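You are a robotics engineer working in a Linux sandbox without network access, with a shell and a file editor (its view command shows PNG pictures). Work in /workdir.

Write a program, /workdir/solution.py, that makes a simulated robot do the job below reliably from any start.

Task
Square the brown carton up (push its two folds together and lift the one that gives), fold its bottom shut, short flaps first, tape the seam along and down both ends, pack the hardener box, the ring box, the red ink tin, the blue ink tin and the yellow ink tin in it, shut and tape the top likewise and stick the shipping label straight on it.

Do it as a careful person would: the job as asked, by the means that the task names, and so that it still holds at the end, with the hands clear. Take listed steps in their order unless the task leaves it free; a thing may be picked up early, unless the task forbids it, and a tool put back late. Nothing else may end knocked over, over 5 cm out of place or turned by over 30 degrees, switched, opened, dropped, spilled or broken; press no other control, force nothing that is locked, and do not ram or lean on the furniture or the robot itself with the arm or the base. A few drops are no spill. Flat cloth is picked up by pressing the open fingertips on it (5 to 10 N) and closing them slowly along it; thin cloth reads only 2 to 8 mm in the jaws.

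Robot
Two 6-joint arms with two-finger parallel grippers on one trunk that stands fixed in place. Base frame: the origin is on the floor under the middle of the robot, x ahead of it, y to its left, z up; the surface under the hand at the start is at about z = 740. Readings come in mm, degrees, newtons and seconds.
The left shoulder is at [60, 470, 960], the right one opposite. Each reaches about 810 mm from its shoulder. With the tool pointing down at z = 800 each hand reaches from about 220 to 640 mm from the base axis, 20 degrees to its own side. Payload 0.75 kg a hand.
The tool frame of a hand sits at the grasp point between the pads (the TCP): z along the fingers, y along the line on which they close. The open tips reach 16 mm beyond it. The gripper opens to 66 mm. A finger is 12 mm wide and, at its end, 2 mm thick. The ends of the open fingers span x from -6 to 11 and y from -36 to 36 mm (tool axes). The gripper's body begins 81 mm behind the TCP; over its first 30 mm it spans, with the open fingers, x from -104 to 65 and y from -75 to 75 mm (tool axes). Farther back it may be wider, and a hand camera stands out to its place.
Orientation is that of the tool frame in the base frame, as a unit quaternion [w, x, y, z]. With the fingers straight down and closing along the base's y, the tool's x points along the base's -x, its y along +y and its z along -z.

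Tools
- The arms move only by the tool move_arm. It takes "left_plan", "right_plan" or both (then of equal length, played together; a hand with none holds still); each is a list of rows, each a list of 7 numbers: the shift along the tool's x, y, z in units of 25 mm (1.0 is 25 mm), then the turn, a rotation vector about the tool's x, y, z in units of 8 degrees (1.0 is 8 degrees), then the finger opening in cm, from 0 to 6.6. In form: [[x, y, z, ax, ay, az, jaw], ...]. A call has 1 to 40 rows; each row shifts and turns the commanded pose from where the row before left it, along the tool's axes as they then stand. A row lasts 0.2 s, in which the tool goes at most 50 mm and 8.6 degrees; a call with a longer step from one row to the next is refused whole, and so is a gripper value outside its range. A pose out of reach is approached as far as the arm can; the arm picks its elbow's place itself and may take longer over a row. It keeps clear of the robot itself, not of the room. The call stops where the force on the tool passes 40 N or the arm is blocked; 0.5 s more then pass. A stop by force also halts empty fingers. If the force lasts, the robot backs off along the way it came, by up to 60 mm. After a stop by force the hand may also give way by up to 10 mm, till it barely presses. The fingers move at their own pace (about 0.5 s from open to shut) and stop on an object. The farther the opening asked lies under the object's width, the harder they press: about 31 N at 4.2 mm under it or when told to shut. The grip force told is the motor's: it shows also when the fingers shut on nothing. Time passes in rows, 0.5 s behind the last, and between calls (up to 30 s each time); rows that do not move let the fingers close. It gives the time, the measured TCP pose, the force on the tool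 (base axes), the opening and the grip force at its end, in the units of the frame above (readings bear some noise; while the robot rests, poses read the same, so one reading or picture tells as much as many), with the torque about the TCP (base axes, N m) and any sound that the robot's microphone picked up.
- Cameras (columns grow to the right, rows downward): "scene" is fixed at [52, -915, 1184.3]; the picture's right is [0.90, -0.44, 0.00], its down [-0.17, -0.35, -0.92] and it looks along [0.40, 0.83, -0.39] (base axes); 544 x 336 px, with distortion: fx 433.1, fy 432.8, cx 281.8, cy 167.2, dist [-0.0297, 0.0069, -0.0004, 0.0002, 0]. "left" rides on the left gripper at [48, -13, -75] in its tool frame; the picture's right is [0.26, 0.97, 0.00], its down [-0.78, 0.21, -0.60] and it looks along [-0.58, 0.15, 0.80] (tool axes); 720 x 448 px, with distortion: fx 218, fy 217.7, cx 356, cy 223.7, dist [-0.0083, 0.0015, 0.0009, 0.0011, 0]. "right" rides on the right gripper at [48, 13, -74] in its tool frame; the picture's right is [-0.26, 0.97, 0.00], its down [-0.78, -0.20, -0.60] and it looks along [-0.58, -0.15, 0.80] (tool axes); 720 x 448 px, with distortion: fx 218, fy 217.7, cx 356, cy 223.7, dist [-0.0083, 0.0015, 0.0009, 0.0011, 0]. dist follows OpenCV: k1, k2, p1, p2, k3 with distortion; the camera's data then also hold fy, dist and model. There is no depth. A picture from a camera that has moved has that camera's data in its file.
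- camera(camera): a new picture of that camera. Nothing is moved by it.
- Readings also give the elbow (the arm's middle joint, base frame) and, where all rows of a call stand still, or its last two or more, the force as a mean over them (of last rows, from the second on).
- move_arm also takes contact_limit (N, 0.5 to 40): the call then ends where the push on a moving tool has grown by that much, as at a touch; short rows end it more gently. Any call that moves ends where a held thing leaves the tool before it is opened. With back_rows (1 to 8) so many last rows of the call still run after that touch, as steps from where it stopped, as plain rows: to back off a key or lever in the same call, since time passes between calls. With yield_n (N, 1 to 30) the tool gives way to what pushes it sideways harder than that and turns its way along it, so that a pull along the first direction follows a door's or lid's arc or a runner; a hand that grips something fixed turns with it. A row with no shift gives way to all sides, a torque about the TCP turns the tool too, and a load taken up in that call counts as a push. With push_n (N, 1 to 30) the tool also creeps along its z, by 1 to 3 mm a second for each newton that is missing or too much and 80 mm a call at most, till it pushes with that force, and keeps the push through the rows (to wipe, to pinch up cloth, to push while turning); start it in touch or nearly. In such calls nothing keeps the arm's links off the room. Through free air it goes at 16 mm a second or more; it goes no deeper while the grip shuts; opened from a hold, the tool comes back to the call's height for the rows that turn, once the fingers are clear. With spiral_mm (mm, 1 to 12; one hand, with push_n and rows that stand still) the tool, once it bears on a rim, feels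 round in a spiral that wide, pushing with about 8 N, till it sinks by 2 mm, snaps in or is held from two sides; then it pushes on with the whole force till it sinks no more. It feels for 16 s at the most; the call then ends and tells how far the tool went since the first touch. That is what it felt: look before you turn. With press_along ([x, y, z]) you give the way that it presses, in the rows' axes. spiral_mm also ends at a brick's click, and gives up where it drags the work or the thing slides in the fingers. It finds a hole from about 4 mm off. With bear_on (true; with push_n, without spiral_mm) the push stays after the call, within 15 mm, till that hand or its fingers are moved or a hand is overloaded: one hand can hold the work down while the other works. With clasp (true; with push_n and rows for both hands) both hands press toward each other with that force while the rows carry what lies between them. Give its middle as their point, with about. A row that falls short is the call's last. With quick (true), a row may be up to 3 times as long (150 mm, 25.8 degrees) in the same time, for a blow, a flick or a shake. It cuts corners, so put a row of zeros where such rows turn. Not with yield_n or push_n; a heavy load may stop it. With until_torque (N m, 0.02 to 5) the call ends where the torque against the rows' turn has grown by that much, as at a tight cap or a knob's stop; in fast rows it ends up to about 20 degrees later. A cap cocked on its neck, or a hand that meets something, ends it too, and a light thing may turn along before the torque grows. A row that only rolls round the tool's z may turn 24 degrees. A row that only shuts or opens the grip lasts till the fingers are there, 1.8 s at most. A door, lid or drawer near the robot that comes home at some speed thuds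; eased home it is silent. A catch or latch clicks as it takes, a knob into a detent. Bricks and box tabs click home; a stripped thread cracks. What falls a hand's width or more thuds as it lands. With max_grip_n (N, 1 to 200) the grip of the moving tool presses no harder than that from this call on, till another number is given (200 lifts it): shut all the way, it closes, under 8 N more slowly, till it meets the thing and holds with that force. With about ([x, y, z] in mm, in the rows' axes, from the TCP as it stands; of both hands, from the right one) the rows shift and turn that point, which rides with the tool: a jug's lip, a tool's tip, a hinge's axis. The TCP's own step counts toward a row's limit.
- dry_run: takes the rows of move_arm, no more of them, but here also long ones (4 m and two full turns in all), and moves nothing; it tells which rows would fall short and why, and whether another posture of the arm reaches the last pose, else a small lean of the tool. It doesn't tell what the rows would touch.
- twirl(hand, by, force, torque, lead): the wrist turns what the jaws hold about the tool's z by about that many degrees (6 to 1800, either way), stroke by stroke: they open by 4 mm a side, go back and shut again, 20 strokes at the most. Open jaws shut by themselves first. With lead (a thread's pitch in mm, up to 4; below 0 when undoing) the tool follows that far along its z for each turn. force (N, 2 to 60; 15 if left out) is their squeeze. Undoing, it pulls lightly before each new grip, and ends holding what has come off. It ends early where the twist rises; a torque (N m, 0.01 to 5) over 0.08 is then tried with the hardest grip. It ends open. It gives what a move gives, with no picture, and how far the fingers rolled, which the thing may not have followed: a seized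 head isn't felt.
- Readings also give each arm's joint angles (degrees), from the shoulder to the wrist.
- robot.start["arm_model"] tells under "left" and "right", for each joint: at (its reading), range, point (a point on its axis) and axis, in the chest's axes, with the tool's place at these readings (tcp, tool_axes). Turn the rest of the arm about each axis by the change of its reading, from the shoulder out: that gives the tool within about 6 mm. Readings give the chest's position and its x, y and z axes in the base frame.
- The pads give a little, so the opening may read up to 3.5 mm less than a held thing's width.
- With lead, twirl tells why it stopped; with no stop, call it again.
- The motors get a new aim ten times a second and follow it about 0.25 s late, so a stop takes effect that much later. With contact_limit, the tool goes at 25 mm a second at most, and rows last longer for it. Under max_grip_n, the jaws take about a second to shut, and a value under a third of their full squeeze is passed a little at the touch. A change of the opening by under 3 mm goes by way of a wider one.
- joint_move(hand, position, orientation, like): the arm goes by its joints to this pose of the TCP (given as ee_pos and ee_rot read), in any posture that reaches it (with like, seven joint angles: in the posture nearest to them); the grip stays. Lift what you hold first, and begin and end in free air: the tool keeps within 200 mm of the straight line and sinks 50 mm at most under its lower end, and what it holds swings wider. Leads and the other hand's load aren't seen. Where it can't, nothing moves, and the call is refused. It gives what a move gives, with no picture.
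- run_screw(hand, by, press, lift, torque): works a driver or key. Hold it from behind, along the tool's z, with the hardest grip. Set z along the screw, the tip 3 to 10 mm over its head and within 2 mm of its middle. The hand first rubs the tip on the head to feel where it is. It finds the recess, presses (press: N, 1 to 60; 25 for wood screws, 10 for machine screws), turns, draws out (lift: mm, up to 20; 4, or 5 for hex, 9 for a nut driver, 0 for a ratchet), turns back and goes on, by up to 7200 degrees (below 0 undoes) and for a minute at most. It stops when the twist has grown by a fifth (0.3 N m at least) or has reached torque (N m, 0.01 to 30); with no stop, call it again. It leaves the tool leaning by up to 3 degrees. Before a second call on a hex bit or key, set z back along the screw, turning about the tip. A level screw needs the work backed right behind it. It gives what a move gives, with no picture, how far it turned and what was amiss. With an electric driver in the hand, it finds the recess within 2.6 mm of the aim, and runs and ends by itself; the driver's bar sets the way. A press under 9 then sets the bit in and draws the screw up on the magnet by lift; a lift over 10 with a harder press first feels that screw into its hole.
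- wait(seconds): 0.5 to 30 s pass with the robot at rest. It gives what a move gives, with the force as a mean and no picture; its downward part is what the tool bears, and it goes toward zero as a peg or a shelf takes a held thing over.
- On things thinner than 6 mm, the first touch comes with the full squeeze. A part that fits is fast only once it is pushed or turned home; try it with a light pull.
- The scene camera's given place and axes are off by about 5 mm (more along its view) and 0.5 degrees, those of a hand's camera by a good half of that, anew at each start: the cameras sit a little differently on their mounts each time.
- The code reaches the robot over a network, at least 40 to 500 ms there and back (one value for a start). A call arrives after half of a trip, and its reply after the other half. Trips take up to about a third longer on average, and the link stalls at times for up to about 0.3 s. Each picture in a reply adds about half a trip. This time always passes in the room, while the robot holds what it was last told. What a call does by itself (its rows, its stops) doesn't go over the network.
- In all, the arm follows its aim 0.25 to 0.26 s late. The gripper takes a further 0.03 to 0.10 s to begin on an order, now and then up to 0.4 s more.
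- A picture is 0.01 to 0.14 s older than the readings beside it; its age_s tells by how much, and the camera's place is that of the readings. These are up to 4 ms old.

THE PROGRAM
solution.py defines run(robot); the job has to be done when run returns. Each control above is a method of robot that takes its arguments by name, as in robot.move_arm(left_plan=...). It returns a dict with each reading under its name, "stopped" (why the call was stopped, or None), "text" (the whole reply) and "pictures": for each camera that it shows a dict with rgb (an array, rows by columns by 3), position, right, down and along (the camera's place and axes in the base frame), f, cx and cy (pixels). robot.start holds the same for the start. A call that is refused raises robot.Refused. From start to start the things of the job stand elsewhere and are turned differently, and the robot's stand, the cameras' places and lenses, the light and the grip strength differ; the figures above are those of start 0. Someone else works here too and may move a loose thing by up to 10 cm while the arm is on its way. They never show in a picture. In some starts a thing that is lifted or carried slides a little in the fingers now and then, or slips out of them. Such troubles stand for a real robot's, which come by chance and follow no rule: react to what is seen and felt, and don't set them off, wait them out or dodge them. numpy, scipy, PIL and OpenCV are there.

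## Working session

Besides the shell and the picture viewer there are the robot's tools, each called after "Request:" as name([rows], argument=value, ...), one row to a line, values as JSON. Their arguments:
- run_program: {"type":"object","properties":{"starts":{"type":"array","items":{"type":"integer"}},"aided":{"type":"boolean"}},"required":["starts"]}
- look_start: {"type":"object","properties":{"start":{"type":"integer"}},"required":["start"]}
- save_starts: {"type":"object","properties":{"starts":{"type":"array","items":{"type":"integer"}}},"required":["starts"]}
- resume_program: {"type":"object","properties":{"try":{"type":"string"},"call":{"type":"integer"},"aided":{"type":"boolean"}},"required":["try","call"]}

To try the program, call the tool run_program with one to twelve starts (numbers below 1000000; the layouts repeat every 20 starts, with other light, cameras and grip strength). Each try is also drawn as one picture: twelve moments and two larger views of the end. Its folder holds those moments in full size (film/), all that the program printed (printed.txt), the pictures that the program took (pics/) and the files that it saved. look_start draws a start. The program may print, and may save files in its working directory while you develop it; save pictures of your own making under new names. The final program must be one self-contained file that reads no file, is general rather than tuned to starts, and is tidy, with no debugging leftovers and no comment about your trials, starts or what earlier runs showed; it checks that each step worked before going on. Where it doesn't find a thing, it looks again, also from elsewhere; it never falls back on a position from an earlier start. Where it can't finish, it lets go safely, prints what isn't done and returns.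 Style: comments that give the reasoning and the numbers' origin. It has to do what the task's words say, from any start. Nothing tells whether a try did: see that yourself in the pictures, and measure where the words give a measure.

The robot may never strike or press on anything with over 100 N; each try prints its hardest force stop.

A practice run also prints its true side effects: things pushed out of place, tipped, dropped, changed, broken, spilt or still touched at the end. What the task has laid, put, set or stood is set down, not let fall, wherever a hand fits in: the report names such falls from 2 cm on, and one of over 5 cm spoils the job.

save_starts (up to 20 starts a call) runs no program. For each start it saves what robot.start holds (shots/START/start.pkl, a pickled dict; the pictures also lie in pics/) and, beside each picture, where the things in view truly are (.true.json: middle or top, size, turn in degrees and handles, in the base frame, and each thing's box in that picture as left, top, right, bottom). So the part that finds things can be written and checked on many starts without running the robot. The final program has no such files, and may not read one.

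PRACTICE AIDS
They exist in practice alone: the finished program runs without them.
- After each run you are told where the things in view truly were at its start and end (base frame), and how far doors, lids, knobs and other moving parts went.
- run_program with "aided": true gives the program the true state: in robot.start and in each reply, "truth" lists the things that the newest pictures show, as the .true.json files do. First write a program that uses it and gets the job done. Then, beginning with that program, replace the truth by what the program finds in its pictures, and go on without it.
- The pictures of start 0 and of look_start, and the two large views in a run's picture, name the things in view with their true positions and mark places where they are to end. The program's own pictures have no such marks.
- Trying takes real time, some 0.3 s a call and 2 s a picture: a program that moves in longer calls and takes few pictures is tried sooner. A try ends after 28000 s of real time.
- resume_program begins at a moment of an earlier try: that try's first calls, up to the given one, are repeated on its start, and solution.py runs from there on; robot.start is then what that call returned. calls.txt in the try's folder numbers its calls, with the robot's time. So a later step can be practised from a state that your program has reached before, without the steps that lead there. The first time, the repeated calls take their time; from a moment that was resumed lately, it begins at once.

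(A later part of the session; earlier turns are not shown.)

Request:
run_program(starts=[63,64,65,66,67,68,69,70,75,76,77,79])

```text
start 63: the program ran to its end; ended at 237 s after 137 calls; force stops 0; side effects: none; picture: runs/090_start63/film.png
truly, at the start (base frame, mm): brown carton middle [387.0, -225.0, 742.0], turned -77.0 degrees; hardener box middle [424.0, 220.0, 756.0], turned 122.0 degrees; brown carton inside top [344.0, -235.0, 823.0], turned -77.0 degrees; ring box middle [447.0, -31.0, 752.0], turned -15.0 degrees; ink tin middle [331.0, -44.0, 760.0], turned -61.0 degrees; ink tin middle [311.0, 72.0, 760.0], turned -17.0 degrees; ink tin middle [397.0, 89.0, 760.0], turned -13.0 degrees; shipping label middle [556.0, 157.0, 815.0], turned -74.0 degrees; brown carton left wall middle [381.0, -196.0, 748.0], turned to 2.0 degrees (shut 90.0, open 0.0); brown carton left bottom flap middle [295.0, -216.0, 748.0], turned to 0.0 degrees (shut 90.0, open 0.0); brown carton front bottom flap middle [299.0, -246.0, 742.0], turned to 0.0 degrees (shut 90.0, open 0.0); brown carton left top flap middle [466.0, -176.0, 748.0], turned to 0.0 degrees (shut 90.0, open 0.0); brown carton front top flap middle [476.0, -204.0, 742.0], turned to 0.0 degrees (shut 90.0, open 0.0); brown carton back wall middle [424.0, -381.0, 751.0], turned to 178.0 degrees (shut 90.0, open 0.0); brown carton back bottom flap middle [335.0, -402.0, 751.0], turned to 0.0 degrees (shut 90.0, open 0.0); brown carton back top flap middle [513.0, -360.0, 751.0], turned to 0.0 degrees (shut 90.0, open 0.0)
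truly, at the end (base frame, mm): brown carton middle [387.0, -225.0, 742.0], turned -77.0 degrees; hardener box middle [424.0, 220.0, 756.0], turned 122.0 degrees; brown carton inside top [344.0, -235.0, 823.0], turned -77.0 degrees; ring box middle [447.0, -31.0, 752.0], turned -15.0 degrees; ink tin middle [331.0, -44.0, 760.0], turned -61.0 degrees; ink tin middle [353.0, 128.0, 766.0], turned -90.0 degrees; ink tin middle [309.0, 219.0, 760.0], turned -13.0 degrees; shipping label middle [556.0, 157.0, 815.0], turned -74.0 degrees; brown carton right bottom flap middle [346.0, -430.0, 745.0], turned to -0.0 degrees (shut 90.0, open 0.0); brown carton back bottom flap middle [335.0, -402.0, 751.0], turned to 0.0 degrees (shut 90.0, open 0.0); brown carton right wall middle [431.0, -410.0, 745.0], turned to 2.0 degrees (shut 90.0, open 0.0); brown carton back wall middle [424.0, -381.0, 751.0], turned to 178.0 degrees (shut 90.0, open 0.0); red tape gun middle [551.0, -550.0, 769.0], turned 13.0 degrees; brown carton right top flap middle [516.0, -390.0, 745.0], turned to -0.0 degrees (shut 90.0, open 0.0); label feeder middle [581.0, 164.0, 777.0], turned -74.0 degrees; brown carton back top flap middle [513.0, -360.0, 751.0], turned to 0.0 degrees (shut 90.0, open 0.0)
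truly, parts that move: brown carton left wall turns from 90 (shut) to 0 (open) degrees: 2 at the start, 2 to 2 on the way, 2 at the end; brown carton left bottom flap turns from 90 (shut) to 0 (open) degrees: 0 at the start, 0 to 0 on the way, 0 at the end; brown carton front bottom flap turns from 90 (shut) to 0 (open) degrees: 0 at the start, 0 to 0 on the way, 0 at the end; brown carton left top flap turns from 90 (shut) to 0 (open) degrees: 0 at the start, 0 to 0 on the way, 0 at the end; brown carton front top flap turns from 90 (shut) to 0 (open) degrees: 0 at the start, 0 to 0 on the way, 0 at the end; brown carton back wall turns from 90 (shut) to 0 (open) degrees: 178 at the start, 178 to 178 on the way, 178 at the end; brown carton back bottom flap turns from 90 (shut) to 0 (open) degrees: 0 at the start, 0 to 0 on the way, 0 at the end; brown carton back top flap turns from 90 (shut) to 0 (open) degrees: 0 at the start, 0 to 0 on the way, 0 at the end
Trouble: the blue ink tin was not found.
Trouble: the blue ink tin was not found.
Trouble: the blue ink tin was not found.
Trouble: the blue ink tin was not found.
Trouble: the blue ink tin was not found.
Trouble: the blue ink tin was not found.
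NOT DONE clear

start 64: the program ran to its end; ended at 1036 s after 618 calls; force stops 0; side effects: none; picture: runs/090_start64/film.png
truly, at the start (base frame, mm): brown carton middle [380.0, -120.0, 742.0], turned -90.0 degrees; hardener box middle [410.0, 270.0, 756.0], turned -79.0 degrees; brown carton inside top [335.0, -120.0, 823.0], turned -90.0 degrees; ring box middle [417.0, 52.0, 752.0], turned -160.0 degrees; ink tin middle [311.0, 64.0, 760.0], turned -128.0 degrees; ink tin middle [278.0, 140.0, 760.0], turned -2.0 degrees; ink tin middle [495.0, 233.0, 760.0], turned 157.0 degrees; shipping label middle [520.0, 110.0, 815.0], turned -90.0 degrees; brown carton left wall middle [380.0, -90.0, 748.0], turned to 2.0 degrees (shut 90.0, open 0.0); brown carton left bottom flap middle [293.0, -90.0, 748.0], turned to 0.0 degrees (shut 90.0, open 0.0); brown carton front bottom flap middle [289.0, -120.0, 742.0], turned to 0.0 degrees (shut 90.0, open 0.0); brown carton left top flap middle [467.0, -90.0, 748.0], turned to 0.0 degrees (shut 90.0, open 0.0); brown carton front top flap middle [471.0, -120.0, 742.0], turned to 0.0 degrees (shut 90.0, open 0.0); brown carton back wall middle [380.0, -280.0, 751.0], turned to 178.0 degrees (shut 90.0, open 0.0); brown carton back bottom flap middle [289.0, -280.0, 751.0], turned to 0.0 degrees (shut 90.0, open 0.0); brown carton right bottom flap middle [293.0, -310.0, 745.0], turned to -0.0 degrees (shut 90.0, open 0.0)
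truly, at the end (base frame, mm): brown carton middle [329.0, -144.0, 792.0], turned 153.0 degrees; shipping label middle [385.0, -32.0, 845.0], turned -117.0 degrees; brown carton front top flap middle [348.0, -108.0, 843.0], turned to 90.5 degrees (shut 90.0, open 0.0); brown carton left top flap middle [431.0, -104.0, 837.0], turned to 92.5 degrees (shut 90.0, open 0.0); brown carton back top flap middle [387.0, -35.0, 843.0], turned to 90.4 degrees (shut 90.0, open 0.0); brown carton right top flap middle [304.0, -39.0, 835.0], turned to 95.4 degrees (shut 90.0, open 0.0); brown carton left wall middle [467.0, -123.0, 792.0], turned to 90.1 degrees (shut 90.0, open 0.0); brown carton right wall middle [268.0, -20.0, 792.0], turned to 90.1 degrees (shut 90.0, open 0.0); brown carton back wall middle [406.0, 1.0, 792.0], turned to 89.9 degrees (shut 90.0, open 0.0); brown carton front bottom flap middle [348.0, -108.0, 742.0], turned to 90.0 degrees (shut 90.0, open 0.0); label feeder middle [546.0, 110.0, 777.0], turned -90.0 degrees
truly, parts that move: brown carton left wall turns from 90 (shut) to 0 (open) degrees: 2 at the start, 2 to 114 on the way, 90.1 at the end; brown carton left bottom flap turns from 90 (shut) to 0 (open) degrees: 0 at the start, 0 to 164 on the way, 89.8 at the end; brown carton front bottom flap turns from 90 (shut) to 0 (open) degrees: 0 at the start, -1.5 to 90.7 on the way, 90 at the end; brown carton left top flap turns from 90 (shut) to 0 (open) degrees: 0 at the start, 0 to 146.2 on the way, 92.5 at the end; brown carton front top flap turns from 90 (shut) to 0 (open) degrees: 0 at the start, -57.4 to 90.6 on the way, 90.5 at the end; brown carton back wall turns from 90 (shut) to 0 (open) degrees: 178 at the start, 45 to 178 on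 the way, 89.9 at the end; brown carton back bottom flap turns from 90 (shut) to 0 (open) degrees: 0 at the start, -1.5 to 90.7 on the way, 90.1 at the end; brown carton right bottom flap turns from 90 (shut) to 0 (open) degrees: -0 at the start, -0 to 162.6 on the way, 89.8 at the end
done

start 65: the program ran to its end; ended at 1374 s after 684 calls; force stops 0; side effects: none; picture: runs/090_start65/film.png
truly, at the start (base frame, mm): brown carton middle [418.0, -175.0, 742.0], turned -86.0 degrees; hardener box middle [475.0, 177.0, 756.0], turned 3.0 degrees; brown carton inside top [374.0, -178.0, 823.0], turned -86.0 degrees; ring box middle [422.0, 48.0, 752.0], turned 141.0 degrees; ink tin middle [396.0, 284.0, 760.0], turned 80.0 degrees; ink tin middle [320.0, 50.0, 760.0], turned -17.0 degrees; ink tin middle [317.0, 174.0, 760.0], turned 1.0 degrees; shipping label middle [601.0, 44.0, 815.0], turned -56.0 degrees; brown carton left bottom flap middle [329.0, -151.0, 748.0], turned to 0.0 degrees (shut 90.0, open 0.0); brown carton front bottom flap middle [327.0, -181.0, 742.0], turned to 0.0 degrees (shut 90.0, open 0.0); brown carton left wall middle [416.0, -145.0, 748.0], turned to 2.0 degrees (shut 90.0, open 0.0); label feeder middle [622.0, 58.0, 777.0], turned -56.0 degrees; brown carton left top flap middle [503.0, -139.0, 748.0], turned to 0.0 degrees (shut 90.0, open 0.0); brown carton front top flap middle [509.0, -169.0, 742.0], turned to 0.0 degrees (shut 90.0, open 0.0); brown carton back bottom flap middle [338.0, -341.0, 751.0], turned to 0.0 degrees (shut 90.0, open 0.0); brown carton back wall middle [429.0, -334.0, 751.0], turned to 178.0 degrees (shut 90.0, open 0.0)
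truly, at the end (base frame, mm): brown carton middle [329.0, -164.0, 792.0], turned 152.0 degrees; shipping label middle [381.0, -55.0, 845.0], turned -118.0 degrees; brown carton front top flap middle [348.0, -128.0, 843.0], turned to 90.3 degrees (shut 90.0, open 0.0); brown carton left top flap middle [429.0, -125.0, 836.0], turned to 95.1 degrees (shut 90.0, open 0.0); brown carton right top flap middle [303.0, -57.0, 839.0], turned to 90.8 degrees (shut 90.0, open 0.0); brown carton back top flap middle [384.0, -54.0, 843.0], turned to 90.3 degrees (shut 90.0, open 0.0); brown carton right wall middle [267.0, -39.0, 792.0], turned to 88.8 degrees (shut 90.0, open 0.0); brown carton back wall middle [403.0, -18.0, 792.0], turned to 91.2 degrees (shut 90.0, open 0.0); brown carton left wall middle [465.0, -143.0, 792.0], turned to 88.8 degrees (shut 90.0, open 0.0)
truly, parts that move: brown carton left bottom flap turns from 90 (shut) to 0 (open) degrees: 0 at the start, 0 to 164.2 on the way, 89.7 at the end; brown carton front bottom flap turns from 90 (shut) to 0 (open) degrees: 0 at the start, -1.3 to 90.6 on the way, 90 at the end; brown carton left wall turns from 90 (shut) to 0 (open) degrees: 2 at the start, 2 to 113.8 on the way, 88.8 at the end; brown carton left top flap turns from 90 (shut) to 0 (open) degrees: 0 at the start, 0 to 159.8 on the way, 95.1 at the end; brown carton front top flap turns from 90 (shut) to 0 (open) degrees: 0 at the start, -55 to 90.5 on the way, 90.3 at the end; brown carton back bottom flap turns from 90 (shut) to 0 (open) degrees: 0 at the start, -1.2 to 90.6 on the way, 90 at the end; brown carton back wall turns from 90 (shut) to 0 (open) degrees: 178 at the start, 45 to 178 on the way, 91.2 at the end; brown carton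 back top flap turns from 90 (shut) to 0 (open) degrees: 0 at the start, -53.8 to 90.4 on the way, 90.3 at the end
Trouble: the tape gun slipped out of the hand.
done

start 66: the program ran to its end; ended at 1205 s after 635 calls; force stops 0; side effects: none; picture: runs/090_start66/film.png
truly, at the start (base frame, mm): brown carton middle [382.0, -168.0, 742.0], turned -93.0 degrees; hardener box middle [512.0, 222.0, 756.0], turned -172.0 degrees; brown carton inside top [337.0, -166.0, 823.0], turned -93.0 degrees; ring box middle [400.0, 57.0, 752.0], turned 172.0 degrees; ink tin middle [279.0, 18.0, 760.0], turned 4.0 degrees; ink tin middle [373.0, 180.0, 760.0], turned 121.0 degrees; ink tin middle [268.0, 118.0, 760.0], turned -4.0 degrees; shipping label middle [555.0, 69.0, 815.0], turned -83.0 degrees; label feeder middle [581.0, 73.0, 777.0], turned -83.0 degrees; brown carton left bottom flap middle [296.0, -134.0, 748.0], turned to 0.0 degrees (shut 90.0, open 0.0); brown carton front bottom flap middle [291.0, -164.0, 742.0], turned to 0.0 degrees (shut 90.0, open 0.0); brown carton left wall middle [383.0, -138.0, 748.0], turned to 2.0 degrees (shut 90.0, open 0.0); brown carton back bottom flap middle [283.0, -323.0, 751.0], turned to 0.0 degrees (shut 90.0, open 0.0); brown carton left top flap middle [471.0, -142.0, 748.0], turned to 0.0 degrees (shut 90.0, open 0.0); brown carton back wall middle [374.0, -328.0, 751.0], turned to 178.0 degrees (shut 90.0, open 0.0); brown carton front top flap middle [473.0, -172.0, 742.0], turned to 0.0 degrees (shut 90.0, open 0.0)
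truly, at the end (base frame, mm): brown carton middle [330.0, -178.0, 792.0], turned 149.0 degrees; shipping label middle [390.0, -72.0, 845.0], turned -121.0 degrees; brown carton front top flap middle [351.0, -143.0, 843.0], turned to 90.2 degrees (shut 90.0, open 0.0); brown carton left top flap middle [431.0, -144.0, 839.0], turned to 90.2 degrees (shut 90.0, open 0.0); brown carton right top flap middle [309.0, -69.0, 836.0], turned to 95.1 degrees (shut 90.0, open 0.0); brown carton back top flap middle [390.0, -70.0, 843.0], turned to 90.3 degrees (shut 90.0, open 0.0); brown carton left wall middle [466.0, -164.0, 792.0], turned to 88.4 degrees (shut 90.0, open 0.0); brown carton right wall middle [274.0, -49.0, 792.0], turned to 88.4 degrees (shut 90.0, open 0.0); brown carton back wall middle [410.0, -35.0, 792.0], turned to 91.6 degrees (shut 90.0, open 0.0); brown carton front bottom flap middle [351.0, -143.0, 742.0], turned to 90.0 degrees (shut 90.0, open 0.0); label feeder middle [581.0, 72.0, 777.0], turned -83.0 degrees
truly, parts that move: brown carton left bottom flap turns from 90 (shut) to 0 (open) degrees: 0 at the start, 0 to 164 on the way, 89.7 at the end; brown carton front bottom flap turns from 90 (shut) to 0 (open) degrees: 0 at the start, -0.1 to 90.6 on the way, 90 at the end; brown carton left wall turns from 90 (shut) to 0 (open) degrees: 2 at the start, 2 to 113.9 on the way, 88.4 at the end; brown carton back bottom flap turns from 90 (shut) to 0 (open) degrees: 0 at the start, 0 to 90.6 on the way, 90 at the end; brown carton left top flap turns from 90 (shut) to 0 (open) degrees: 0 at the start, 0 to 146.3 on the way, 90.2 at the end; brown carton back wall turns from 90 (shut) to 0 (open) degrees: 178 at the start, 45 to 178 on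 the way, 91.6 at the end; brown carton front top flap turns from 90 (shut) to 0 (open) degrees: 0 at the start, -52.2 to 90.4 on the way, 90.2 at the end; brown carton back top flap turns from 90 (shut) to 0 (open) degrees: 0 at the start, -55.8 to 90.5 on the way, 90.3 at the end
done

start 67: the program ran to its end; ended at 1089 s after 632 calls; force stops 0; side effects: none; picture: runs/090_start67/film.png
truly, at the start (base frame, mm): brown carton middle [289.0, -204.0, 742.0], turned -62.0 degrees; hardener box middle [343.0, 114.0, 756.0], turned -18.0 degrees; brown carton inside top [250.0, -225.0, 823.0], turned -62.0 degrees; ring box middle [349.0, 8.0, 752.0], turned 50.0 degrees; ink tin middle [244.0, 2.0, 760.0], turned -32.0 degrees; ink tin middle [232.0, 141.0, 760.0], turned -4.0 degrees; ink tin middle [460.0, 165.0, 760.0], turned 34.0 degrees; shipping label middle [513.0, 25.0, 815.0], turned -104.0 degrees; brown carton back top flap middle [444.0, -304.0, 751.0], turned to 0.0 degrees (shut 90.0, open 0.0); brown carton back wall middle [363.0, -346.0, 751.0], turned to 178.0 degrees (shut 90.0, open 0.0); brown carton right top flap middle [455.0, -332.0, 745.0], turned to -0.0 degrees (shut 90.0, open 0.0); label feeder middle [538.0, 18.0, 777.0], turned -104.0 degrees; brown carton right wall middle [377.0, -373.0, 745.0], turned to 2.0 degrees (shut 90.0, open 0.0); brown carton back bottom flap middle [282.0, -389.0, 751.0], turned to 0.0 degrees (shut 90.0, open 0.0); brown carton right bottom flap middle [300.0, -413.0, 745.0], turned to -0.0 degrees (shut 90.0, open 0.0); brown carton left top flap middle [352.0, -137.0, 748.0], turned to 0.0 degrees (shut 90.0, open 0.0)
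truly, at the end (base frame, mm): brown carton middle [338.0, -157.0, 792.0], turned 172.0 degrees; shipping label middle [349.0, -34.0, 845.0], turned -97.0 degrees; brown carton front top flap middle [343.0, -117.0, 843.0], turned to 90.1 degrees (shut 90.0, open 0.0); brown carton left top flap middle [418.0, -86.0, 839.0], turned to 90.0 degrees (shut 90.0, open 0.0); brown carton right top flap middle [277.0, -66.0, 839.0], turned to 90.0 degrees (shut 90.0, open 0.0); brown carton back top flap middle [353.0, -35.0, 843.0], turned to 90.2 degrees (shut 90.0, open 0.0); brown carton back wall middle [358.0, 5.0, 792.0], turned to 90.7 degrees (shut 90.0, open 0.0); brown carton left wall middle [459.0, -91.0, 792.0], turned to 89.3 degrees (shut 90.0, open 0.0); brown carton right wall middle [237.0, -61.0, 792.0], turned to 89.3 degrees (shut 90.0, open 0.0); label feeder middle [539.0, 18.0, 777.0], turned -103.0 degrees
truly, parts that move: brown carton back top flap turns from 90 (shut) to 0 (open) degrees: 0 at the start, -55.1 to 90.4 on the way, 90.2 at the end; brown carton back wall turns from 90 (shut) to 0 (open) degrees: 178 at the start, 45 to 178 on the way, 90.7 at the end; brown carton right top flap turns from 90 (shut) to 0 (open) degrees: -0 at the start, -0 to 158 on the way, 90 at the end; brown carton right wall turns from 90 (shut) to 0 (open) degrees: 2 at the start, 2 to 135 on the way, 89.3 at the end; brown carton back bottom flap turns from 90 (shut) to 0 (open) degrees: 0 at the start, -1.5 to 90.7 on the way, 90 at the end; brown carton right bottom flap turns from 90 (shut) to 0 (open) degrees: -0 at the start, -0 to 163.6 on the way, 89.8 at the end; brown carton left top flap turns from 90 (shut) to 0 (open) degrees: 0 at the start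, 0 to 155.3 on the way, 90 at the end; brown carton front top flap turns from 90 (shut) to 0 (open) degrees: 0 at the start, -52.8 to 90.3 on the way, 90.1 at the end
done

start 68: the program ran to its end; ended at 1227 s after 715 calls; force stops 0; side effects: none; picture: runs/090_start68/film.png
truly, at the start (base frame, mm): brown carton middle [446.0, -192.0, 742.0], turned -73.0 degrees; hardener box middle [358.0, 187.0, 756.0], turned 148.0 degrees; brown carton inside top [404.0, -206.0, 823.0], turned -73.0 degrees; ring box middle [403.0, -2.0, 752.0], turned 42.0 degrees; ink tin middle [298.0, 9.0, 760.0], turned -1.0 degrees; ink tin middle [330.0, 94.0, 760.0], turned -4.0 degrees; ink tin middle [418.0, 90.0, 760.0], turned -13.0 degrees; shipping label middle [601.0, 42.0, 815.0], turned -124.0 degrees; brown carton left bottom flap middle [354.0, -190.0, 748.0], turned to 0.0 degrees (shut 90.0, open 0.0); brown carton front bottom flap middle [359.0, -220.0, 742.0], turned to 0.0 degrees (shut 90.0, open 0.0); brown carton left wall middle [437.0, -163.0, 748.0], turned to 2.0 degrees (shut 90.0, open 0.0); brown carton left top flap middle [521.0, -137.0, 748.0], turned to 0.0 degrees (shut 90.0, open 0.0); brown carton back bottom flap middle [407.0, -372.0, 751.0], turned to 0.0 degrees (shut 90.0, open 0.0); brown carton front top flap middle [533.0, -165.0, 742.0], turned to 0.0 degrees (shut 90.0, open 0.0); brown carton back wall middle [494.0, -345.0, 751.0], turned to 178.0 degrees (shut 90.0, open 0.0); brown carton right bottom flap middle [420.0, -400.0, 745.0], turned to -0.0 degrees (shut 90.0, open 0.0)
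truly, at the end (base frame, mm): brown carton middle [329.0, -155.0, 792.0], turned 151.0 degrees; shipping label middle [388.0, -48.0, 845.0], turned -119.0 degrees; brown carton front top flap middle [349.0, -119.0, 843.0], turned to 90.3 degrees (shut 90.0, open 0.0); brown carton left top flap middle [430.0, -118.0, 837.0], turned to 92.5 degrees (shut 90.0, open 0.0); brown carton right top flap middle [306.0, -48.0, 839.0], turned to 90.0 degrees (shut 90.0, open 0.0); brown carton back top flap middle [387.0, -46.0, 843.0], turned to 90.3 degrees (shut 90.0, open 0.0); brown carton left wall middle [465.0, -137.0, 792.0], turned to 89.2 degrees (shut 90.0, open 0.0); brown carton right wall middle [270.0, -28.0, 792.0], turned to 89.2 degrees (shut 90.0, open 0.0); brown carton back wall middle [407.0, -11.0, 792.0], turned to 90.8 degrees (shut 90.0, open 0.0)
truly, parts that move: brown carton left bottom flap turns from 90 (shut) to 0 (open) degrees: 0 at the start, 0 to 166.1 on the way, 89.7 at the end; brown carton front bottom flap turns from 90 (shut) to 0 (open) degrees: 0 at the start, -1.5 to 90.6 on the way, 90 at the end; brown carton left wall turns from 90 (shut) to 0 (open) degrees: 2 at the start, 2 to 135 on the way, 89.2 at the end; brown carton left top flap turns from 90 (shut) to 0 (open) degrees: 0 at the start, 0 to 159.1 on the way, 92.5 at the end; brown carton back bottom flap turns from 90 (shut) to 0 (open) degrees: 0 at the start, -1.5 to 90.6 on the way, 90 at the end; brown carton front top flap turns from 90 (shut) to 0 (open) degrees: 0 at the start, -54.6 to 90.4 on the way, 90.3 at the end; brown carton back wall turns from 90 (shut) to 0 (open) degrees: 178 at the start, 45 to 178 on the way, 90.8 at the end; brown carton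 right bottom flap turns from 90 (shut) to 0 (open) degrees: -0 at the start, -0 to 161 on the way, 89.7 at the end
Trouble: the tape gun slipped out of the hand.
done

start 69: the program ran to its end; ended at 1161 s after 708 calls; force stops 0; side effects: none; picture: runs/090_start69/film.png
truly, at the start (base frame, mm): hardener box middle [356.0, 301.0, 756.0], turned -37.0 degrees; brown carton inside top [260.0, -130.0, 823.0], turned -63.0 degrees; ring box middle [347.0, 77.0, 752.0], turned 174.0 degrees; ink tin middle [247.0, 113.0, 760.0], turned 109.0 degrees; ink tin middle [393.0, 165.0, 760.0], turned 10.0 degrees; ink tin middle [236.0, 284.0, 760.0], turned -17.0 degrees; shipping label middle [474.0, 207.0, 815.0], turned -89.0 degrees; label feeder middle [500.0, 208.0, 777.0], turned -89.0 degrees; brown carton left wall middle [286.0, -83.0, 748.0], turned to 2.0 degrees (shut 90.0, open 0.0); brown carton left bottom flap middle [208.0, -123.0, 748.0], turned to 0.0 degrees (shut 90.0, open 0.0); brown carton front bottom flap middle [218.0, -152.0, 742.0], turned to 0.0 degrees (shut 90.0, open 0.0); brown carton left top flap middle [364.0, -44.0, 748.0], turned to 0.0 degrees (shut 90.0, open 0.0); brown carton front top flap middle [381.0, -69.0, 742.0], turned to 0.0 degrees (shut 90.0, open 0.0); brown carton back wall middle [372.0, -253.0, 751.0], turned to 178.0 degrees (shut 90.0, open 0.0); brown carton back bottom flap middle [290.0, -294.0, 751.0], turned to 0.0 degrees (shut 90.0, open 0.0); brown carton back top flap middle [453.0, -211.0, 751.0], turned to -0.0 degrees (shut 90.0, open 0.0)
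truly, at the end (base frame, mm): brown carton middle [305.0, -154.0, 792.0], turned 147.0 degrees; shipping label middle [370.0, -51.0, 845.0], turned -123.0 degrees; brown carton front top flap middle [328.0, -120.0, 843.0], turned to 90.5 degrees (shut 90.0, open 0.0); brown carton left top flap middle [410.0, -125.0, 837.0], turned to 93.4 degrees (shut 90.0, open 0.0); brown carton back top flap middle [373.0, -51.0, 843.0], turned to 90.5 degrees (shut 90.0, open 0.0); brown carton right top flap middle [290.0, -46.0, 834.0], turned to 97.0 degrees (shut 90.0, open 0.0); brown carton left wall middle [444.0, -147.0, 792.0], turned to 89.9 degrees (shut 90.0, open 0.0); brown carton right wall middle [257.0, -24.0, 792.0], turned to 89.9 degrees (shut 90.0, open 0.0); brown carton back wall middle [395.0, -17.0, 792.0], turned to 90.1 degrees (shut 90.0, open 0.0); label feeder middle [500.0, 208.0, 777.0], turned -89.0 degrees; carton leaflet middle [646.0, -95.0, 873.0], turned -94.0 degrees
truly, parts that move: brown carton left wall turns from 90 (shut) to 0 (open) degrees: 2 at the start, 2 to 135 on the way, 89.9 at the end; brown carton left bottom flap turns from 90 (shut) to 0 (open) degrees: 0 at the start, 0 to 163.7 on the way, 89.8 at the end; brown carton front bottom flap turns from 90 (shut) to 0 (open) degrees: 0 at the start, -1.5 to 90.7 on the way, 90 at the end; brown carton left top flap turns from 90 (shut) to 0 (open) degrees: 0 at the start, 0 to 146.3 on the way, 93.4 at the end; brown carton front top flap turns from 90 (shut) to 0 (open) degrees: 0 at the start, -55.4 to 90.7 on the way, 90.5 at the end; brown carton back wall turns from 90 (shut) to 0 (open) degrees: 178 at the start, 45 to 178 on the way, 90.1 at the end; brown carton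 back bottom flap turns from 90 (shut) to 0 (open) degrees: 0 at the start, -1.3 to 90.8 on the way, 90 at the end; brown carton back top flap turns from 90 (shut) to 0 (open) degrees: -0 at the start, -54.4 to 90.7 on the way, 90.5 at the end
Trouble: the tape gun could not be picked up.
done

start 70: the program ran to its end; ended at 1178 s after 613 calls; force stops 0; side effects: none; picture: runs/090_start70/film.png
truly, at the start (base frame, mm): brown carton middle [330.0, -170.0, 742.0], turned -90.0 degrees; hardener box middle [348.0, 116.0, 756.0], turned -146.0 degrees; brown carton inside top [285.0, -170.0, 823.0], turned -90.0 degrees; ring box middle [369.0, 6.0, 752.0], turned 91.0 degrees; ink tin middle [268.0, -17.0, 760.0], turned 133.0 degrees; ink tin middle [274.0, 257.0, 760.0], turned -174.0 degrees; ink tin middle [398.0, 222.0, 760.0], turned 64.0 degrees; shipping label middle [470.0, 60.0, 815.0], turned -90.0 degrees; brown carton front top flap middle [421.0, -170.0, 742.0], turned to 0.0 degrees (shut 90.0, open 0.0); brown carton left top flap middle [417.0, -140.0, 748.0], turned to 0.0 degrees (shut 90.0, open 0.0); label feeder middle [496.0, 60.0, 777.0], turned -90.0 degrees; brown carton back top flap middle [421.0, -330.0, 751.0], turned to 0.0 degrees (shut 90.0, open 0.0); brown carton left wall middle [330.0, -140.0, 748.0], turned to 2.0 degrees (shut 90.0, open 0.0); brown carton back wall middle [330.0, -330.0, 751.0], turned to 178.0 degrees (shut 90.0, open 0.0); brown carton right top flap middle [417.0, -360.0, 745.0], turned to -0.0 degrees (shut 90.0, open 0.0); brown carton right wall middle [330.0, -360.0, 745.0], turned to 2.0 degrees (shut 90.0, open 0.0)
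truly, at the end (base frame, mm): brown carton middle [334.0, -172.0, 792.0], turned 153.0 degrees; shipping label middle [392.0, -64.0, 845.0], turned -117.0 degrees; brown carton front top flap middle [353.0, -136.0, 843.0], turned to 90.2 degrees (shut 90.0, open 0.0); brown carton left top flap middle [437.0, -132.0, 839.0], turned to 90.0 degrees (shut 90.0, open 0.0); brown carton right top flap middle [310.0, -69.0, 836.0], turned to 94.2 degrees (shut 90.0, open 0.0); brown carton back top flap middle [394.0, -65.0, 843.0], turned to 90.3 degrees (shut 90.0, open 0.0); brown carton right wall middle [274.0, -49.0, 792.0], turned to 91.5 degrees (shut 90.0, open 0.0); brown carton back wall middle [413.0, -29.0, 792.0], turned to 88.5 degrees (shut 90.0, open 0.0); brown carton left wall middle [473.0, -152.0, 792.0], turned to 91.5 degrees (shut 90.0, open 0.0); label feeder middle [496.0, 60.0, 777.0], turned -90.0 degrees; brown carton front bottom flap middle [353.0, -136.0, 742.0], turned to 90.0 degrees (shut 90.0, open 0.0)
truly, parts that move: brown carton front top flap turns from 90 (shut) to 0 (open) degrees: 0 at the start, -55.8 to 90.4 on the way, 90.2 at the end; brown carton left top flap turns from 90 (shut) to 0 (open) degrees: 0 at the start, 0 to 146.4 on the way, 90 at the end; brown carton back top flap turns from 90 (shut) to 0 (open) degrees: 0 at the start, -51.6 to 90.4 on the way, 90.3 at the end; brown carton left wall turns from 90 (shut) to 0 (open) degrees: 2 at the start, 2 to 135 on the way, 91.5 at the end; brown carton back wall turns from 90 (shut) to 0 (open) degrees: 178 at the start, 45 to 178 on the way, 88.5 at the end; brown carton right top flap turns from 90 (shut) to 0 (open) degrees: -0 at the start, -0 to 161.3 on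 the way, 94.2 at the end; brown carton right wall turns from 90 (shut) to 0 (open) degrees: 2 at the start, 2 to 135 on the way, 91.5 at the end; brown carton left bottom flap turns from 90 (shut) to 0 (open) degrees: 0 at the start, 0 to 162.4 on the way, 89.7 at the end
done

start 75: the program ran to its end; ended at 1121 s after 598 calls; force stops 0; side effects: none; picture: runs/090_start75/film.png
truly, at the start (base frame, mm): brown carton middle [416.0, -191.0, 742.0], turned -125.0 degrees; hardener box middle [533.0, 260.0, 756.0], turned 163.0 degrees; brown carton inside top [379.0, -166.0, 823.0], turned -125.0 degrees; ring box middle [372.0, 65.0, 752.0], turned -57.0 degrees; ink tin middle [281.0, 41.0, 760.0], turned 86.0 degrees; ink tin middle [303.0, 280.0, 760.0], turned 174.0 degrees; ink tin middle [326.0, 170.0, 760.0], turned -109.0 degrees; shipping label middle [514.0, 59.0, 815.0], turned -101.0 degrees; brown carton left wall middle [433.0, -167.0, 748.0], turned to 2.0 degrees (shut 90.0, open 0.0); brown carton left bottom flap middle [361.0, -117.0, 748.0], turned to 0.0 degrees (shut 90.0, open 0.0); brown carton front bottom flap middle [341.0, -139.0, 742.0], turned to 0.0 degrees (shut 90.0, open 0.0); brown carton left top flap middle [505.0, -216.0, 748.0], turned to 0.0 degrees (shut 90.0, open 0.0); brown carton front top flap middle [491.0, -243.0, 742.0], turned to 0.0 degrees (shut 90.0, open 0.0); brown carton back wall middle [325.0, -323.0, 751.0], turned to 178.0 degrees (shut 90.0, open 0.0); brown carton back bottom flap middle [250.0, -271.0, 751.0], turned to 0.0 degrees (shut 90.0, open 0.0); brown carton right wall middle [308.0, -348.0, 745.0], turned to 2.0 degrees (shut 90.0, open 0.0)
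truly, at the end (base frame, mm): brown carton middle [335.0, -166.0, 792.0], turned 153.0 degrees; shipping label middle [387.0, -56.0, 845.0], turned -116.0 degrees; brown carton front top flap middle [353.0, -130.0, 843.0], turned to 90.3 degrees (shut 90.0, open 0.0); brown carton left top flap middle [435.0, -124.0, 839.0], turned to 90.3 degrees (shut 90.0, open 0.0); brown carton back top flap middle [389.0, -56.0, 843.0], turned to 90.3 degrees (shut 90.0, open 0.0); brown carton right top flap middle [308.0, -61.0, 837.0], turned to 92.8 degrees (shut 90.0, open 0.0); brown carton left wall middle [471.0, -142.0, 792.0], turned to 89.7 degrees (shut 90.0, open 0.0); brown carton right wall middle [271.0, -42.0, 792.0], turned to 89.7 degrees (shut 90.0, open 0.0); brown carton back wall middle [408.0, -19.0, 792.0], turned to 90.3 degrees (shut 90.0, open 0.0); brown carton front bottom flap middle [353.0, -129.0, 742.0], turned to 90.0 degrees (shut 90.0, open 0.0); label feeder middle [539.0, 54.0, 777.0], turned -101.0 degrees
truly, parts that move: brown carton left wall turns from 90 (shut) to 0 (open) degrees: 2 at the start, 2 to 135 on the way, 89.7 at the end; brown carton left bottom flap turns from 90 (shut) to 0 (open) degrees: 0 at the start, 0 to 167.1 on the way, 89.8 at the end; brown carton front bottom flap turns from 90 (shut) to 0 (open) degrees: 0 at the start, -1.5 to 90.7 on the way, 90 at the end; brown carton left top flap turns from 90 (shut) to 0 (open) degrees: 0 at the start, 0 to 146.1 on the way, 90.3 at the end; brown carton front top flap turns from 90 (shut) to 0 (open) degrees: 0 at the start, -53 to 90.4 on the way, 90.3 at the end; brown carton back wall turns from 90 (shut) to 0 (open) degrees: 178 at the start, 45 to 178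 on the way, 90.3 at the end; brown carton back bottom flap turns from 90 (shut) to 0 (open) degrees: 0 at the start, -1 to 90.7 on the way, 90 at the end; brown carton right wall turns from 90 (shut) to 0 (open) degrees: 2 at the start, 2 to 135 on the way, 89.7 at the end
done

start 76: the program ran to its end; ended at 1228 s after 720 calls; force stops 0; side effects: none; picture: runs/090_start76/film.png
truly, at the start (base frame, mm): brown carton middle [330.0, -170.0, 742.0], turned -90.0 degrees; hardener box middle [370.0, 192.0, 756.0], turned 105.0 degrees; brown carton inside top [285.0, -170.0, 823.0], turned -90.0 degrees; ring box middle [361.0, -20.0, 752.0], turned 10.0 degrees; ink tin middle [222.0, 5.0, 760.0], turned -2.0 degrees; ink tin middle [228.0, 90.0, 760.0], turned -2.0 degrees; ink tin middle [259.0, 260.0, 760.0], turned -158.0 degrees; shipping label middle [470.0, 60.0, 815.0], turned -90.0 degrees; brown carton left wall middle [330.0, -140.0, 748.0], turned to 2.0 degrees (shut 90.0, open 0.0); brown carton left top flap middle [417.0, -140.0, 748.0], turned to 0.0 degrees (shut 90.0, open 0.0); brown carton front top flap middle [421.0, -170.0, 742.0], turned to 0.0 degrees (shut 90.0, open 0.0); brown carton back wall middle [330.0, -330.0, 751.0], turned to 178.0 degrees (shut 90.0, open 0.0); brown carton left bottom flap middle [243.0, -140.0, 748.0], turned to 0.0 degrees (shut 90.0, open 0.0); brown carton back top flap middle [421.0, -330.0, 751.0], turned to 0.0 degrees (shut 90.0, open 0.0); brown carton front bottom flap middle [239.0, -170.0, 742.0], turned to 0.0 degrees (shut 90.0, open 0.0); brown carton back bottom flap middle [239.0, -330.0, 751.0], turned to 0.0 degrees (shut 90.0, open 0.0)
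truly, at the end (base frame, mm): brown carton middle [335.0, -177.0, 792.0], turned 152.0 degrees; shipping label middle [392.0, -66.0, 845.0], turned -118.0 degrees; brown carton front top flap middle [354.0, -141.0, 843.0], turned to 90.1 degrees (shut 90.0, open 0.0); brown carton left top flap middle [436.0, -139.0, 839.0], turned to 90.0 degrees (shut 90.0, open 0.0); brown carton right top flap middle [310.0, -71.0, 838.0], turned to 91.1 degrees (shut 90.0, open 0.0); brown carton back top flap middle [392.0, -68.0, 843.0], turned to 90.3 degrees (shut 90.0, open 0.0); brown carton right wall middle [275.0, -52.0, 792.0], turned to 89.6 degrees (shut 90.0, open 0.0); brown carton left wall middle [472.0, -158.0, 792.0], turned to 89.6 degrees (shut 90.0, open 0.0); brown carton back wall middle [411.0, -33.0, 792.0], turned to 90.4 degrees (shut 90.0, open 0.0); label feeder middle [496.0, 60.0, 777.0], turned -90.0 degrees
truly, parts that move: brown carton left wall turns from 90 (shut) to 0 (open) degrees: 2 at the start, 2 to 135 on the way, 89.6 at the end; brown carton left top flap turns from 90 (shut) to 0 (open) degrees: 0 at the start, 0 to 146.3 on the way, 90 at the end; brown carton front top flap turns from 90 (shut) to 0 (open) degrees: 0 at the start, -54.1 to 90.4 on the way, 90.1 at the end; brown carton back wall turns from 90 (shut) to 0 (open) degrees: 178 at the start, 45 to 178 on the way, 90.4 at the end; brown carton left bottom flap turns from 90 (shut) to 0 (open) degrees: 0 at the start, 0 to 166.3 on the way, 89.8 at the end; brown carton back top flap turns from 90 (shut) to 0 (open) degrees: 0 at the start, -52.6 to 90.4 on the way, 90.3 at the end; brown carton front bottom flap turns from 90 (shut) to 0 (open) degrees: 0 at the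 start, -1.5 to 90.7 on the way, 90 at the end; brown carton back bottom flap turns from 90 (shut) to 0 (open) degrees: 0 at the start, -1.5 to 90.8 on the way, 90.1 at the end
done

start 77: the program ran to its end; ended at 1367 s after 651 calls; force stops 0; side effects: none; picture: runs/090_start77/film.png
truly, at the start (base frame, mm): brown carton middle [424.0, -214.0, 742.0], turned -100.0 degrees; hardener box middle [329.0, 229.0, 756.0], turned -44.0 degrees; brown carton inside top [380.0, -205.0, 823.0], turned -100.0 degrees; ring box middle [438.0, -19.0, 752.0], turned 91.0 degrees; ink tin middle [344.0, -17.0, 760.0], turned -18.0 degrees; ink tin middle [465.0, 111.0, 760.0], turned -159.0 degrees; ink tin middle [382.0, 102.0, 760.0], turned -82.0 degrees; shipping label middle [549.0, 61.0, 815.0], turned -91.0 degrees; brown carton left bottom flap middle [344.0, -168.0, 748.0], turned to 0.0 degrees (shut 90.0, open 0.0); brown carton front bottom flap middle [334.0, -197.0, 742.0], turned to 0.0 degrees (shut 90.0, open 0.0); brown carton left wall middle [430.0, -184.0, 748.0], turned to 2.0 degrees (shut 90.0, open 0.0); label feeder middle [575.0, 60.0, 777.0], turned -91.0 degrees; brown carton back bottom flap middle [305.0, -354.0, 751.0], turned to 0.0 degrees (shut 90.0, open 0.0); brown carton left top flap middle [516.0, -200.0, 748.0], turned to 0.0 degrees (shut 90.0, open 0.0); brown carton front top flap middle [514.0, -230.0, 742.0], turned to 0.0 degrees (shut 90.0, open 0.0); brown carton back wall middle [395.0, -371.0, 751.0], turned to 178.0 degrees (shut 90.0, open 0.0)
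truly, at the end (base frame, mm): brown carton middle [329.0, -160.0, 792.0], turned 151.0 degrees; shipping label middle [386.0, -51.0, 845.0], turned -119.0 degrees; brown carton front top flap middle [348.0, -124.0, 843.0], turned to 90.5 degrees (shut 90.0, open 0.0); brown carton left top flap middle [431.0, -122.0, 837.0], turned to 92.9 degrees (shut 90.0, open 0.0); brown carton back top flap middle [389.0, -52.0, 843.0], turned to 90.5 degrees (shut 90.0, open 0.0); brown carton right top flap middle [306.0, -54.0, 834.0], turned to 97.1 degrees (shut 90.0, open 0.0); brown carton left wall middle [466.0, -142.0, 792.0], turned to 90.1 degrees (shut 90.0, open 0.0); brown carton right wall middle [271.0, -34.0, 792.0], turned to 90.1 degrees (shut 90.0, open 0.0); brown carton back wall middle [408.0, -17.0, 792.0], turned to 89.9 degrees (shut 90.0, open 0.0); brown carton front bottom flap middle [348.0, -124.0, 742.0], turned to 90.0 degrees (shut 90.0, open 0.0); label feeder middle [575.0, 60.0, 777.0], turned -91.0 degrees
truly, parts that move: brown carton left bottom flap turns from 90 (shut) to 0 (open) degrees: 0 at the start, 0 to 165.6 on the way, 89.7 at the end; brown carton front bottom flap turns from 90 (shut) to 0 (open) degrees: 0 at the start, -0.5 to 90.7 on the way, 90 at the end; brown carton left wall turns from 90 (shut) to 0 (open) degrees: 2 at the start, 2 to 135 on the way, 90.1 at the end; brown carton back bottom flap turns from 90 (shut) to 0 (open) degrees: 0 at the start, 0 to 90.7 on the way, 90 at the end; brown carton left top flap turns from 90 (shut) to 0 (open) degrees: 0 at the start, 0 to 146.3 on the way, 92.9 at the end; brown carton front top flap turns from 90 (shut) to 0 (open) degrees: 0 at the start, -55.1 to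 90.7 on the way, 90.5 at the end; brown carton back wall turns from 90 (shut) to 0 (open) degrees: 178 at the start, 45 to 178 on the way, 89.9 at the end; brown carton back top flap turns from 90 (shut) to 0 (open) degrees: 0 at the start, -54.9 to 90.7 on the way, 90.5 at the end
Trouble: an arm was stopped on its way (stopped in row 1 (right hand): the held thing left the tool; the commanded pose is now the measured one).
done

start 79: the program ran to its end; ended at 1080 s after 612 calls; force stops 0; side effects: none; picture: runs/090_start79/film.png
truly, at the start (base frame, mm): brown carton middle [383.0, -134.0, 742.0], turned -87.0 degrees; hardener box middle [385.0, 304.0, 756.0], turned 80.0 degrees; brown carton inside top [339.0, -136.0, 823.0], turned -87.0 degrees; ring box middle [368.0, 128.0, 752.0], turned -78.0 degrees; ink tin middle [255.0, 55.0, 760.0], turned 9.0 degrees; ink tin middle [287.0, 146.0, 760.0], turned -3.0 degrees; ink tin middle [297.0, 237.0, 760.0], turned 158.0 degrees; shipping label middle [541.0, 66.0, 815.0], turned -118.0 degrees; brown carton left bottom flap middle [294.0, -108.0, 748.0], turned to 0.0 degrees (shut 90.0, open 0.0); brown carton front bottom flap middle [292.0, -138.0, 742.0], turned to 0.0 degrees (shut 90.0, open 0.0); brown carton left wall middle [382.0, -103.0, 748.0], turned to 2.0 degrees (shut 90.0, open 0.0); label feeder middle [564.0, 54.0, 777.0], turned -118.0 degrees; brown carton left top flap middle [469.0, -99.0, 748.0], turned to 0.0 degrees (shut 90.0, open 0.0); brown carton front top flap middle [474.0, -129.0, 742.0], turned to 0.0 degrees (shut 90.0, open 0.0); brown carton back bottom flap middle [300.0, -298.0, 751.0], turned to 0.0 degrees (shut 90.0, open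 0.0); brown carton back wall middle [392.0, -293.0, 751.0], turned to 178.0 degrees (shut 90.0, open 0.0)
truly, at the end (base frame, mm): brown carton middle [333.0, -161.0, 792.0], turned 152.0 degrees; shipping label middle [388.0, -53.0, 845.0], turned -118.0 degrees; brown carton front top flap middle [352.0, -125.0, 843.0], turned to 90.3 degrees (shut 90.0, open 0.0); brown carton left top flap middle [434.0, -123.0, 838.0], turned to 91.1 degrees (shut 90.0, open 0.0); brown carton back top flap middle [390.0, -52.0, 843.0], turned to 90.4 degrees (shut 90.0, open 0.0); brown carton right top flap middle [309.0, -55.0, 836.0], turned to 94.4 degrees (shut 90.0, open 0.0); brown carton left wall middle [470.0, -142.0, 792.0], turned to 89.3 degrees (shut 90.0, open 0.0); brown carton right wall middle [273.0, -36.0, 792.0], turned to 89.3 degrees (shut 90.0, open 0.0); brown carton back wall middle [409.0, -16.0, 792.0], turned to 90.7 degrees (shut 90.0, open 0.0); label feeder middle [564.0, 54.0, 777.0], turned -118.0 degrees; red tape gun middle [426.0, -467.0, 769.0], turned 21.0 degrees
truly, parts that move: brown carton left bottom flap turns from 90 (shut) to 0 (open) degrees: 0 at the start, 0 to 166.6 on the way, 89.8 at the end; brown carton front bottom flap turns from 90 (shut) to 0 (open) degrees: 0 at the start, -1.5 to 90.5 on the way, 90 at the end; brown carton left wall turns from 90 (shut) to 0 (open) degrees: 2 at the start, 2 to 135 on the way, 89.3 at the end; brown carton left top flap turns from 90 (shut) to 0 (open) degrees: 0 at the start, 0 to 146.1 on the way, 91.1 at the end; brown carton front top flap turns from 90 (shut) to 0 (open) degrees: 0 at the start, -54.1 to 90.5 on the way, 90.3 at the end; brown carton back bottom flap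 turns from 90 (shut) to 0 (open) degrees: 0 at the start, -1.5 to 90.6 on the way, 90 at the end; brown carton back wall turns from 90 (shut) to 0 (open) degrees: 178 at the start, 45 to 178 on the way, 90.7 at the end; brown carton back top flap turns from 90 (shut) to 0 (open) degrees: 0 at the start, -55.8 to 90.5 on the way, 90.4 at the end
done
```

```bash
cd /workdir; cat runs/090_start63/dev.txt | cut -c1-220 | head -70
```

```text
[25 39s]  . calibration 0.90
[25 39s]  . gun options 0.71
[25 39s] CHECKPOINT survey wall=141
[25 39s]  . take blue ink tin 14.34
[27 65s]  . blue ink tin 0.71 [0.9 1.1 0. ]
[34 76s]  . take blue ink tin 14.99
[36 76s]  . blue ink tin 0.00 [0. 0. 0.]
[36 76s]  . look 18.82 [ 54. -26. 129.   2.  48.  -4.]
[38 82s]  . find 0.00 P[ 315. -107.  740.]z[0.0, 0.0, 1.0]y0
[38 82s]  . look 19.26 [ 88.  21.  74. -29.  92. -79.]
[40 87s]  . find 0.00 P[327. 343. 740.]z[0.0, 0.0, 1.0]y0
[40 87s]  . look 19.37 [  25.   21.   74.   29.   91. -103.]
[42 90s]  . find 0.00 P[327. 343. 740.]z[0.0, 0.0, 1.0]y0
[42 90s]  . look 18.99 [56. 12. 75.  0. 88. -2.]
[44 94s]  . find 0.00 P[327. 343. 740.]z[0.0, 0.0, 1.0]y0
[44 94s]  . look 16.63 [ 59.  32.  55.  -3.  97. -38.]
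[46 97s]  . find 0.00 P[327. 343. 740.]z[0.0, 0.0, 1.0]y0
[46 97s] TROUBLE line  done clear_space pick stayed find <run_path>.Trouble: the blue ink tin was not found
[48 99s]  . take yellow ink tin 14.72
[50 102s]  . yellow ink tin 0.62 [0.6 0.2 0. ]
[54 108s]  . put the yellow ink tin aside 28.54 P[310. 220. 740.]z[0.0, 0.0, 1.0]y120 [ 45.  13. 117.  -0.  49. -15.]
[56 110s]  . held 0.61 [-2.6  0.4  3. ] -0.15
[63 120s]  . take blue ink tin 14.70
[65 122s]  . blue ink tin 0.00 [0. 0. 0.]
[65 122s]  . look 19.44 [ 54. -26. 129.   2.  48.  -4.]
[67 124s]  . find 0.00 P[ 321. -116.  740.]z[0.0, 0.0, 1.0]y0
[67 124s]  . look 19.26 [ 88.  21.  74. -29.  92. -79.]
[69 130s]  . find 0.00 P[333. 340. 740.]z[0.0, 0.0, 1.0]y0
[69 130s]  . look 19.37 [  25.   21.   74.   29.   91. -103.]
[71 133s]  . find 0.00 P[333. 340. 740.]z[0.0, 0.0, 1.0]y0
[71 133s]  . look 18.99 [56. 12. 75.  0. 88. -2.]
[73 137s]  . find 0.00 P[333. 340. 740.]z[0.0, 0.0, 1.0]y0
[73 137s]  . look 16.64 [ 59.  32.  55.  -3.  97. -38.]
[75 140s]  . find 0.00 P[333. 340. 740.]z[0.0, 0.0, 1.0]y0
[75 140s] TROUBLE line  done clear_space pick stayed find <run_path>.Trouble: the blue ink tin was not found
[77 142s]  . take blue ink tin 14.66
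[79 144s]  . blue ink tin 0.00 [0. 0. 0.]
[79 144s]  . look 19.43 [ 54. -26. 129.   2.  48.  -4.]
[81 147s]  . find 0.00 P[ 318. -116.  740.]z[0.0, 0.0, 1.0]y0
[81 147s]  . look 19.26 [ 88.  21.  74. -29.  92. -79.]
[83 152s]  . find 0.00 P[330. 340. 740.]z[0.0, 0.0, 1.0]y0
[83 152s]  . look 19.37 [  25.   21.   74.   29.   91. -103.]
[85 156s]  . find 0.00 P[330. 340. 740.]z[0.0, 0.0, 1.0]y0
[85 156s]  . look 18.98 [56. 12. 75.  0. 88. -2.]
[87 159s]  . find 0.00 P[330. 340. 740.]z[0.0, 0.0, 1.0]y0
[87 159s]  . look 16.63 [ 59.  32.  55.  -3.  97. -38.]
[89 162s]  . find 0.00 P[330. 340. 740.]z[0.0, 0.0, 1.0]y0
[89 162s] TROUBLE line  done clear_space pick stayed find <run_path>.Trouble: the blue ink tin was not found
[91 165s]  . take blue ink tin 14.66
[93 167s]  . blue ink tin 0.00 [0. 0. 0.]
[93 167s]  . look 19.43 [ 54. -26. 129.   2.  48.  -4.]
[95 169s]  . find 0.00 P[ 318. -113.  740.]z[0.0, 0.0, 1.0]y0
[95 169s]  . look 19.25 [ 88.  21.  74. -29.  92. -79.]
[97 174s]  . find 0.00 P[333. 340. 740.]z[0.0, 0.0, 1.0]y0
[97 174s]  . look 19.37 [  25.   21.   74.   29.   91. -103.]
[99 178s]  . find 0.00 P[333. 340. 740.]z[0.0, 0.0, 1.0]y0
[99 178s]  . look 18.98 [56. 12. 75.  0. 88. -2.]
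[101 182s]  . find 0.00 P[333. 340. 740.]z[0.0, 0.0, 1.0]y0
[101 182s]  . look 16.63 [ 59.  32.  55.  -3.  97. -38.]
[103 185s]  . find 0.00 P[333. 340. 740.]z[0.0, 0.0, 1.0]y0
[103 185s] TROUBLE line  done clear_space pick stayed find <run_path>.Trouble: the blue ink tin was not found
[105 187s]  . take blue ink tin 14.67
[107 189s]  . blue ink tin 0.00 [0. 0. 0.]
[107 189s]  . look 19.44 [ 54. -26. 129.   2.  48.  -4.]
[109 192s]  . find 0.00 P[ 318. -113.  740.]z[0.0, 0.0, 1.0]y0
[109 192s]  . look 19.25 [ 88.  21.  74. -29.  92. -79.]
[111 197s]  . find 0.00 P[330. 340. 740.]z[0.0, 0.0, 1.0]y0
[111 197s]  . look 19.37 [  25.   21.   74.   29.   91. -103.]
[113 200s]  . find 0.00 P[330. 340. 740.]z[0.0, 0.0, 1.0]y0
[113 200s]  . look 18.98 [56. 12. 75.  0. 88. -2.]
```

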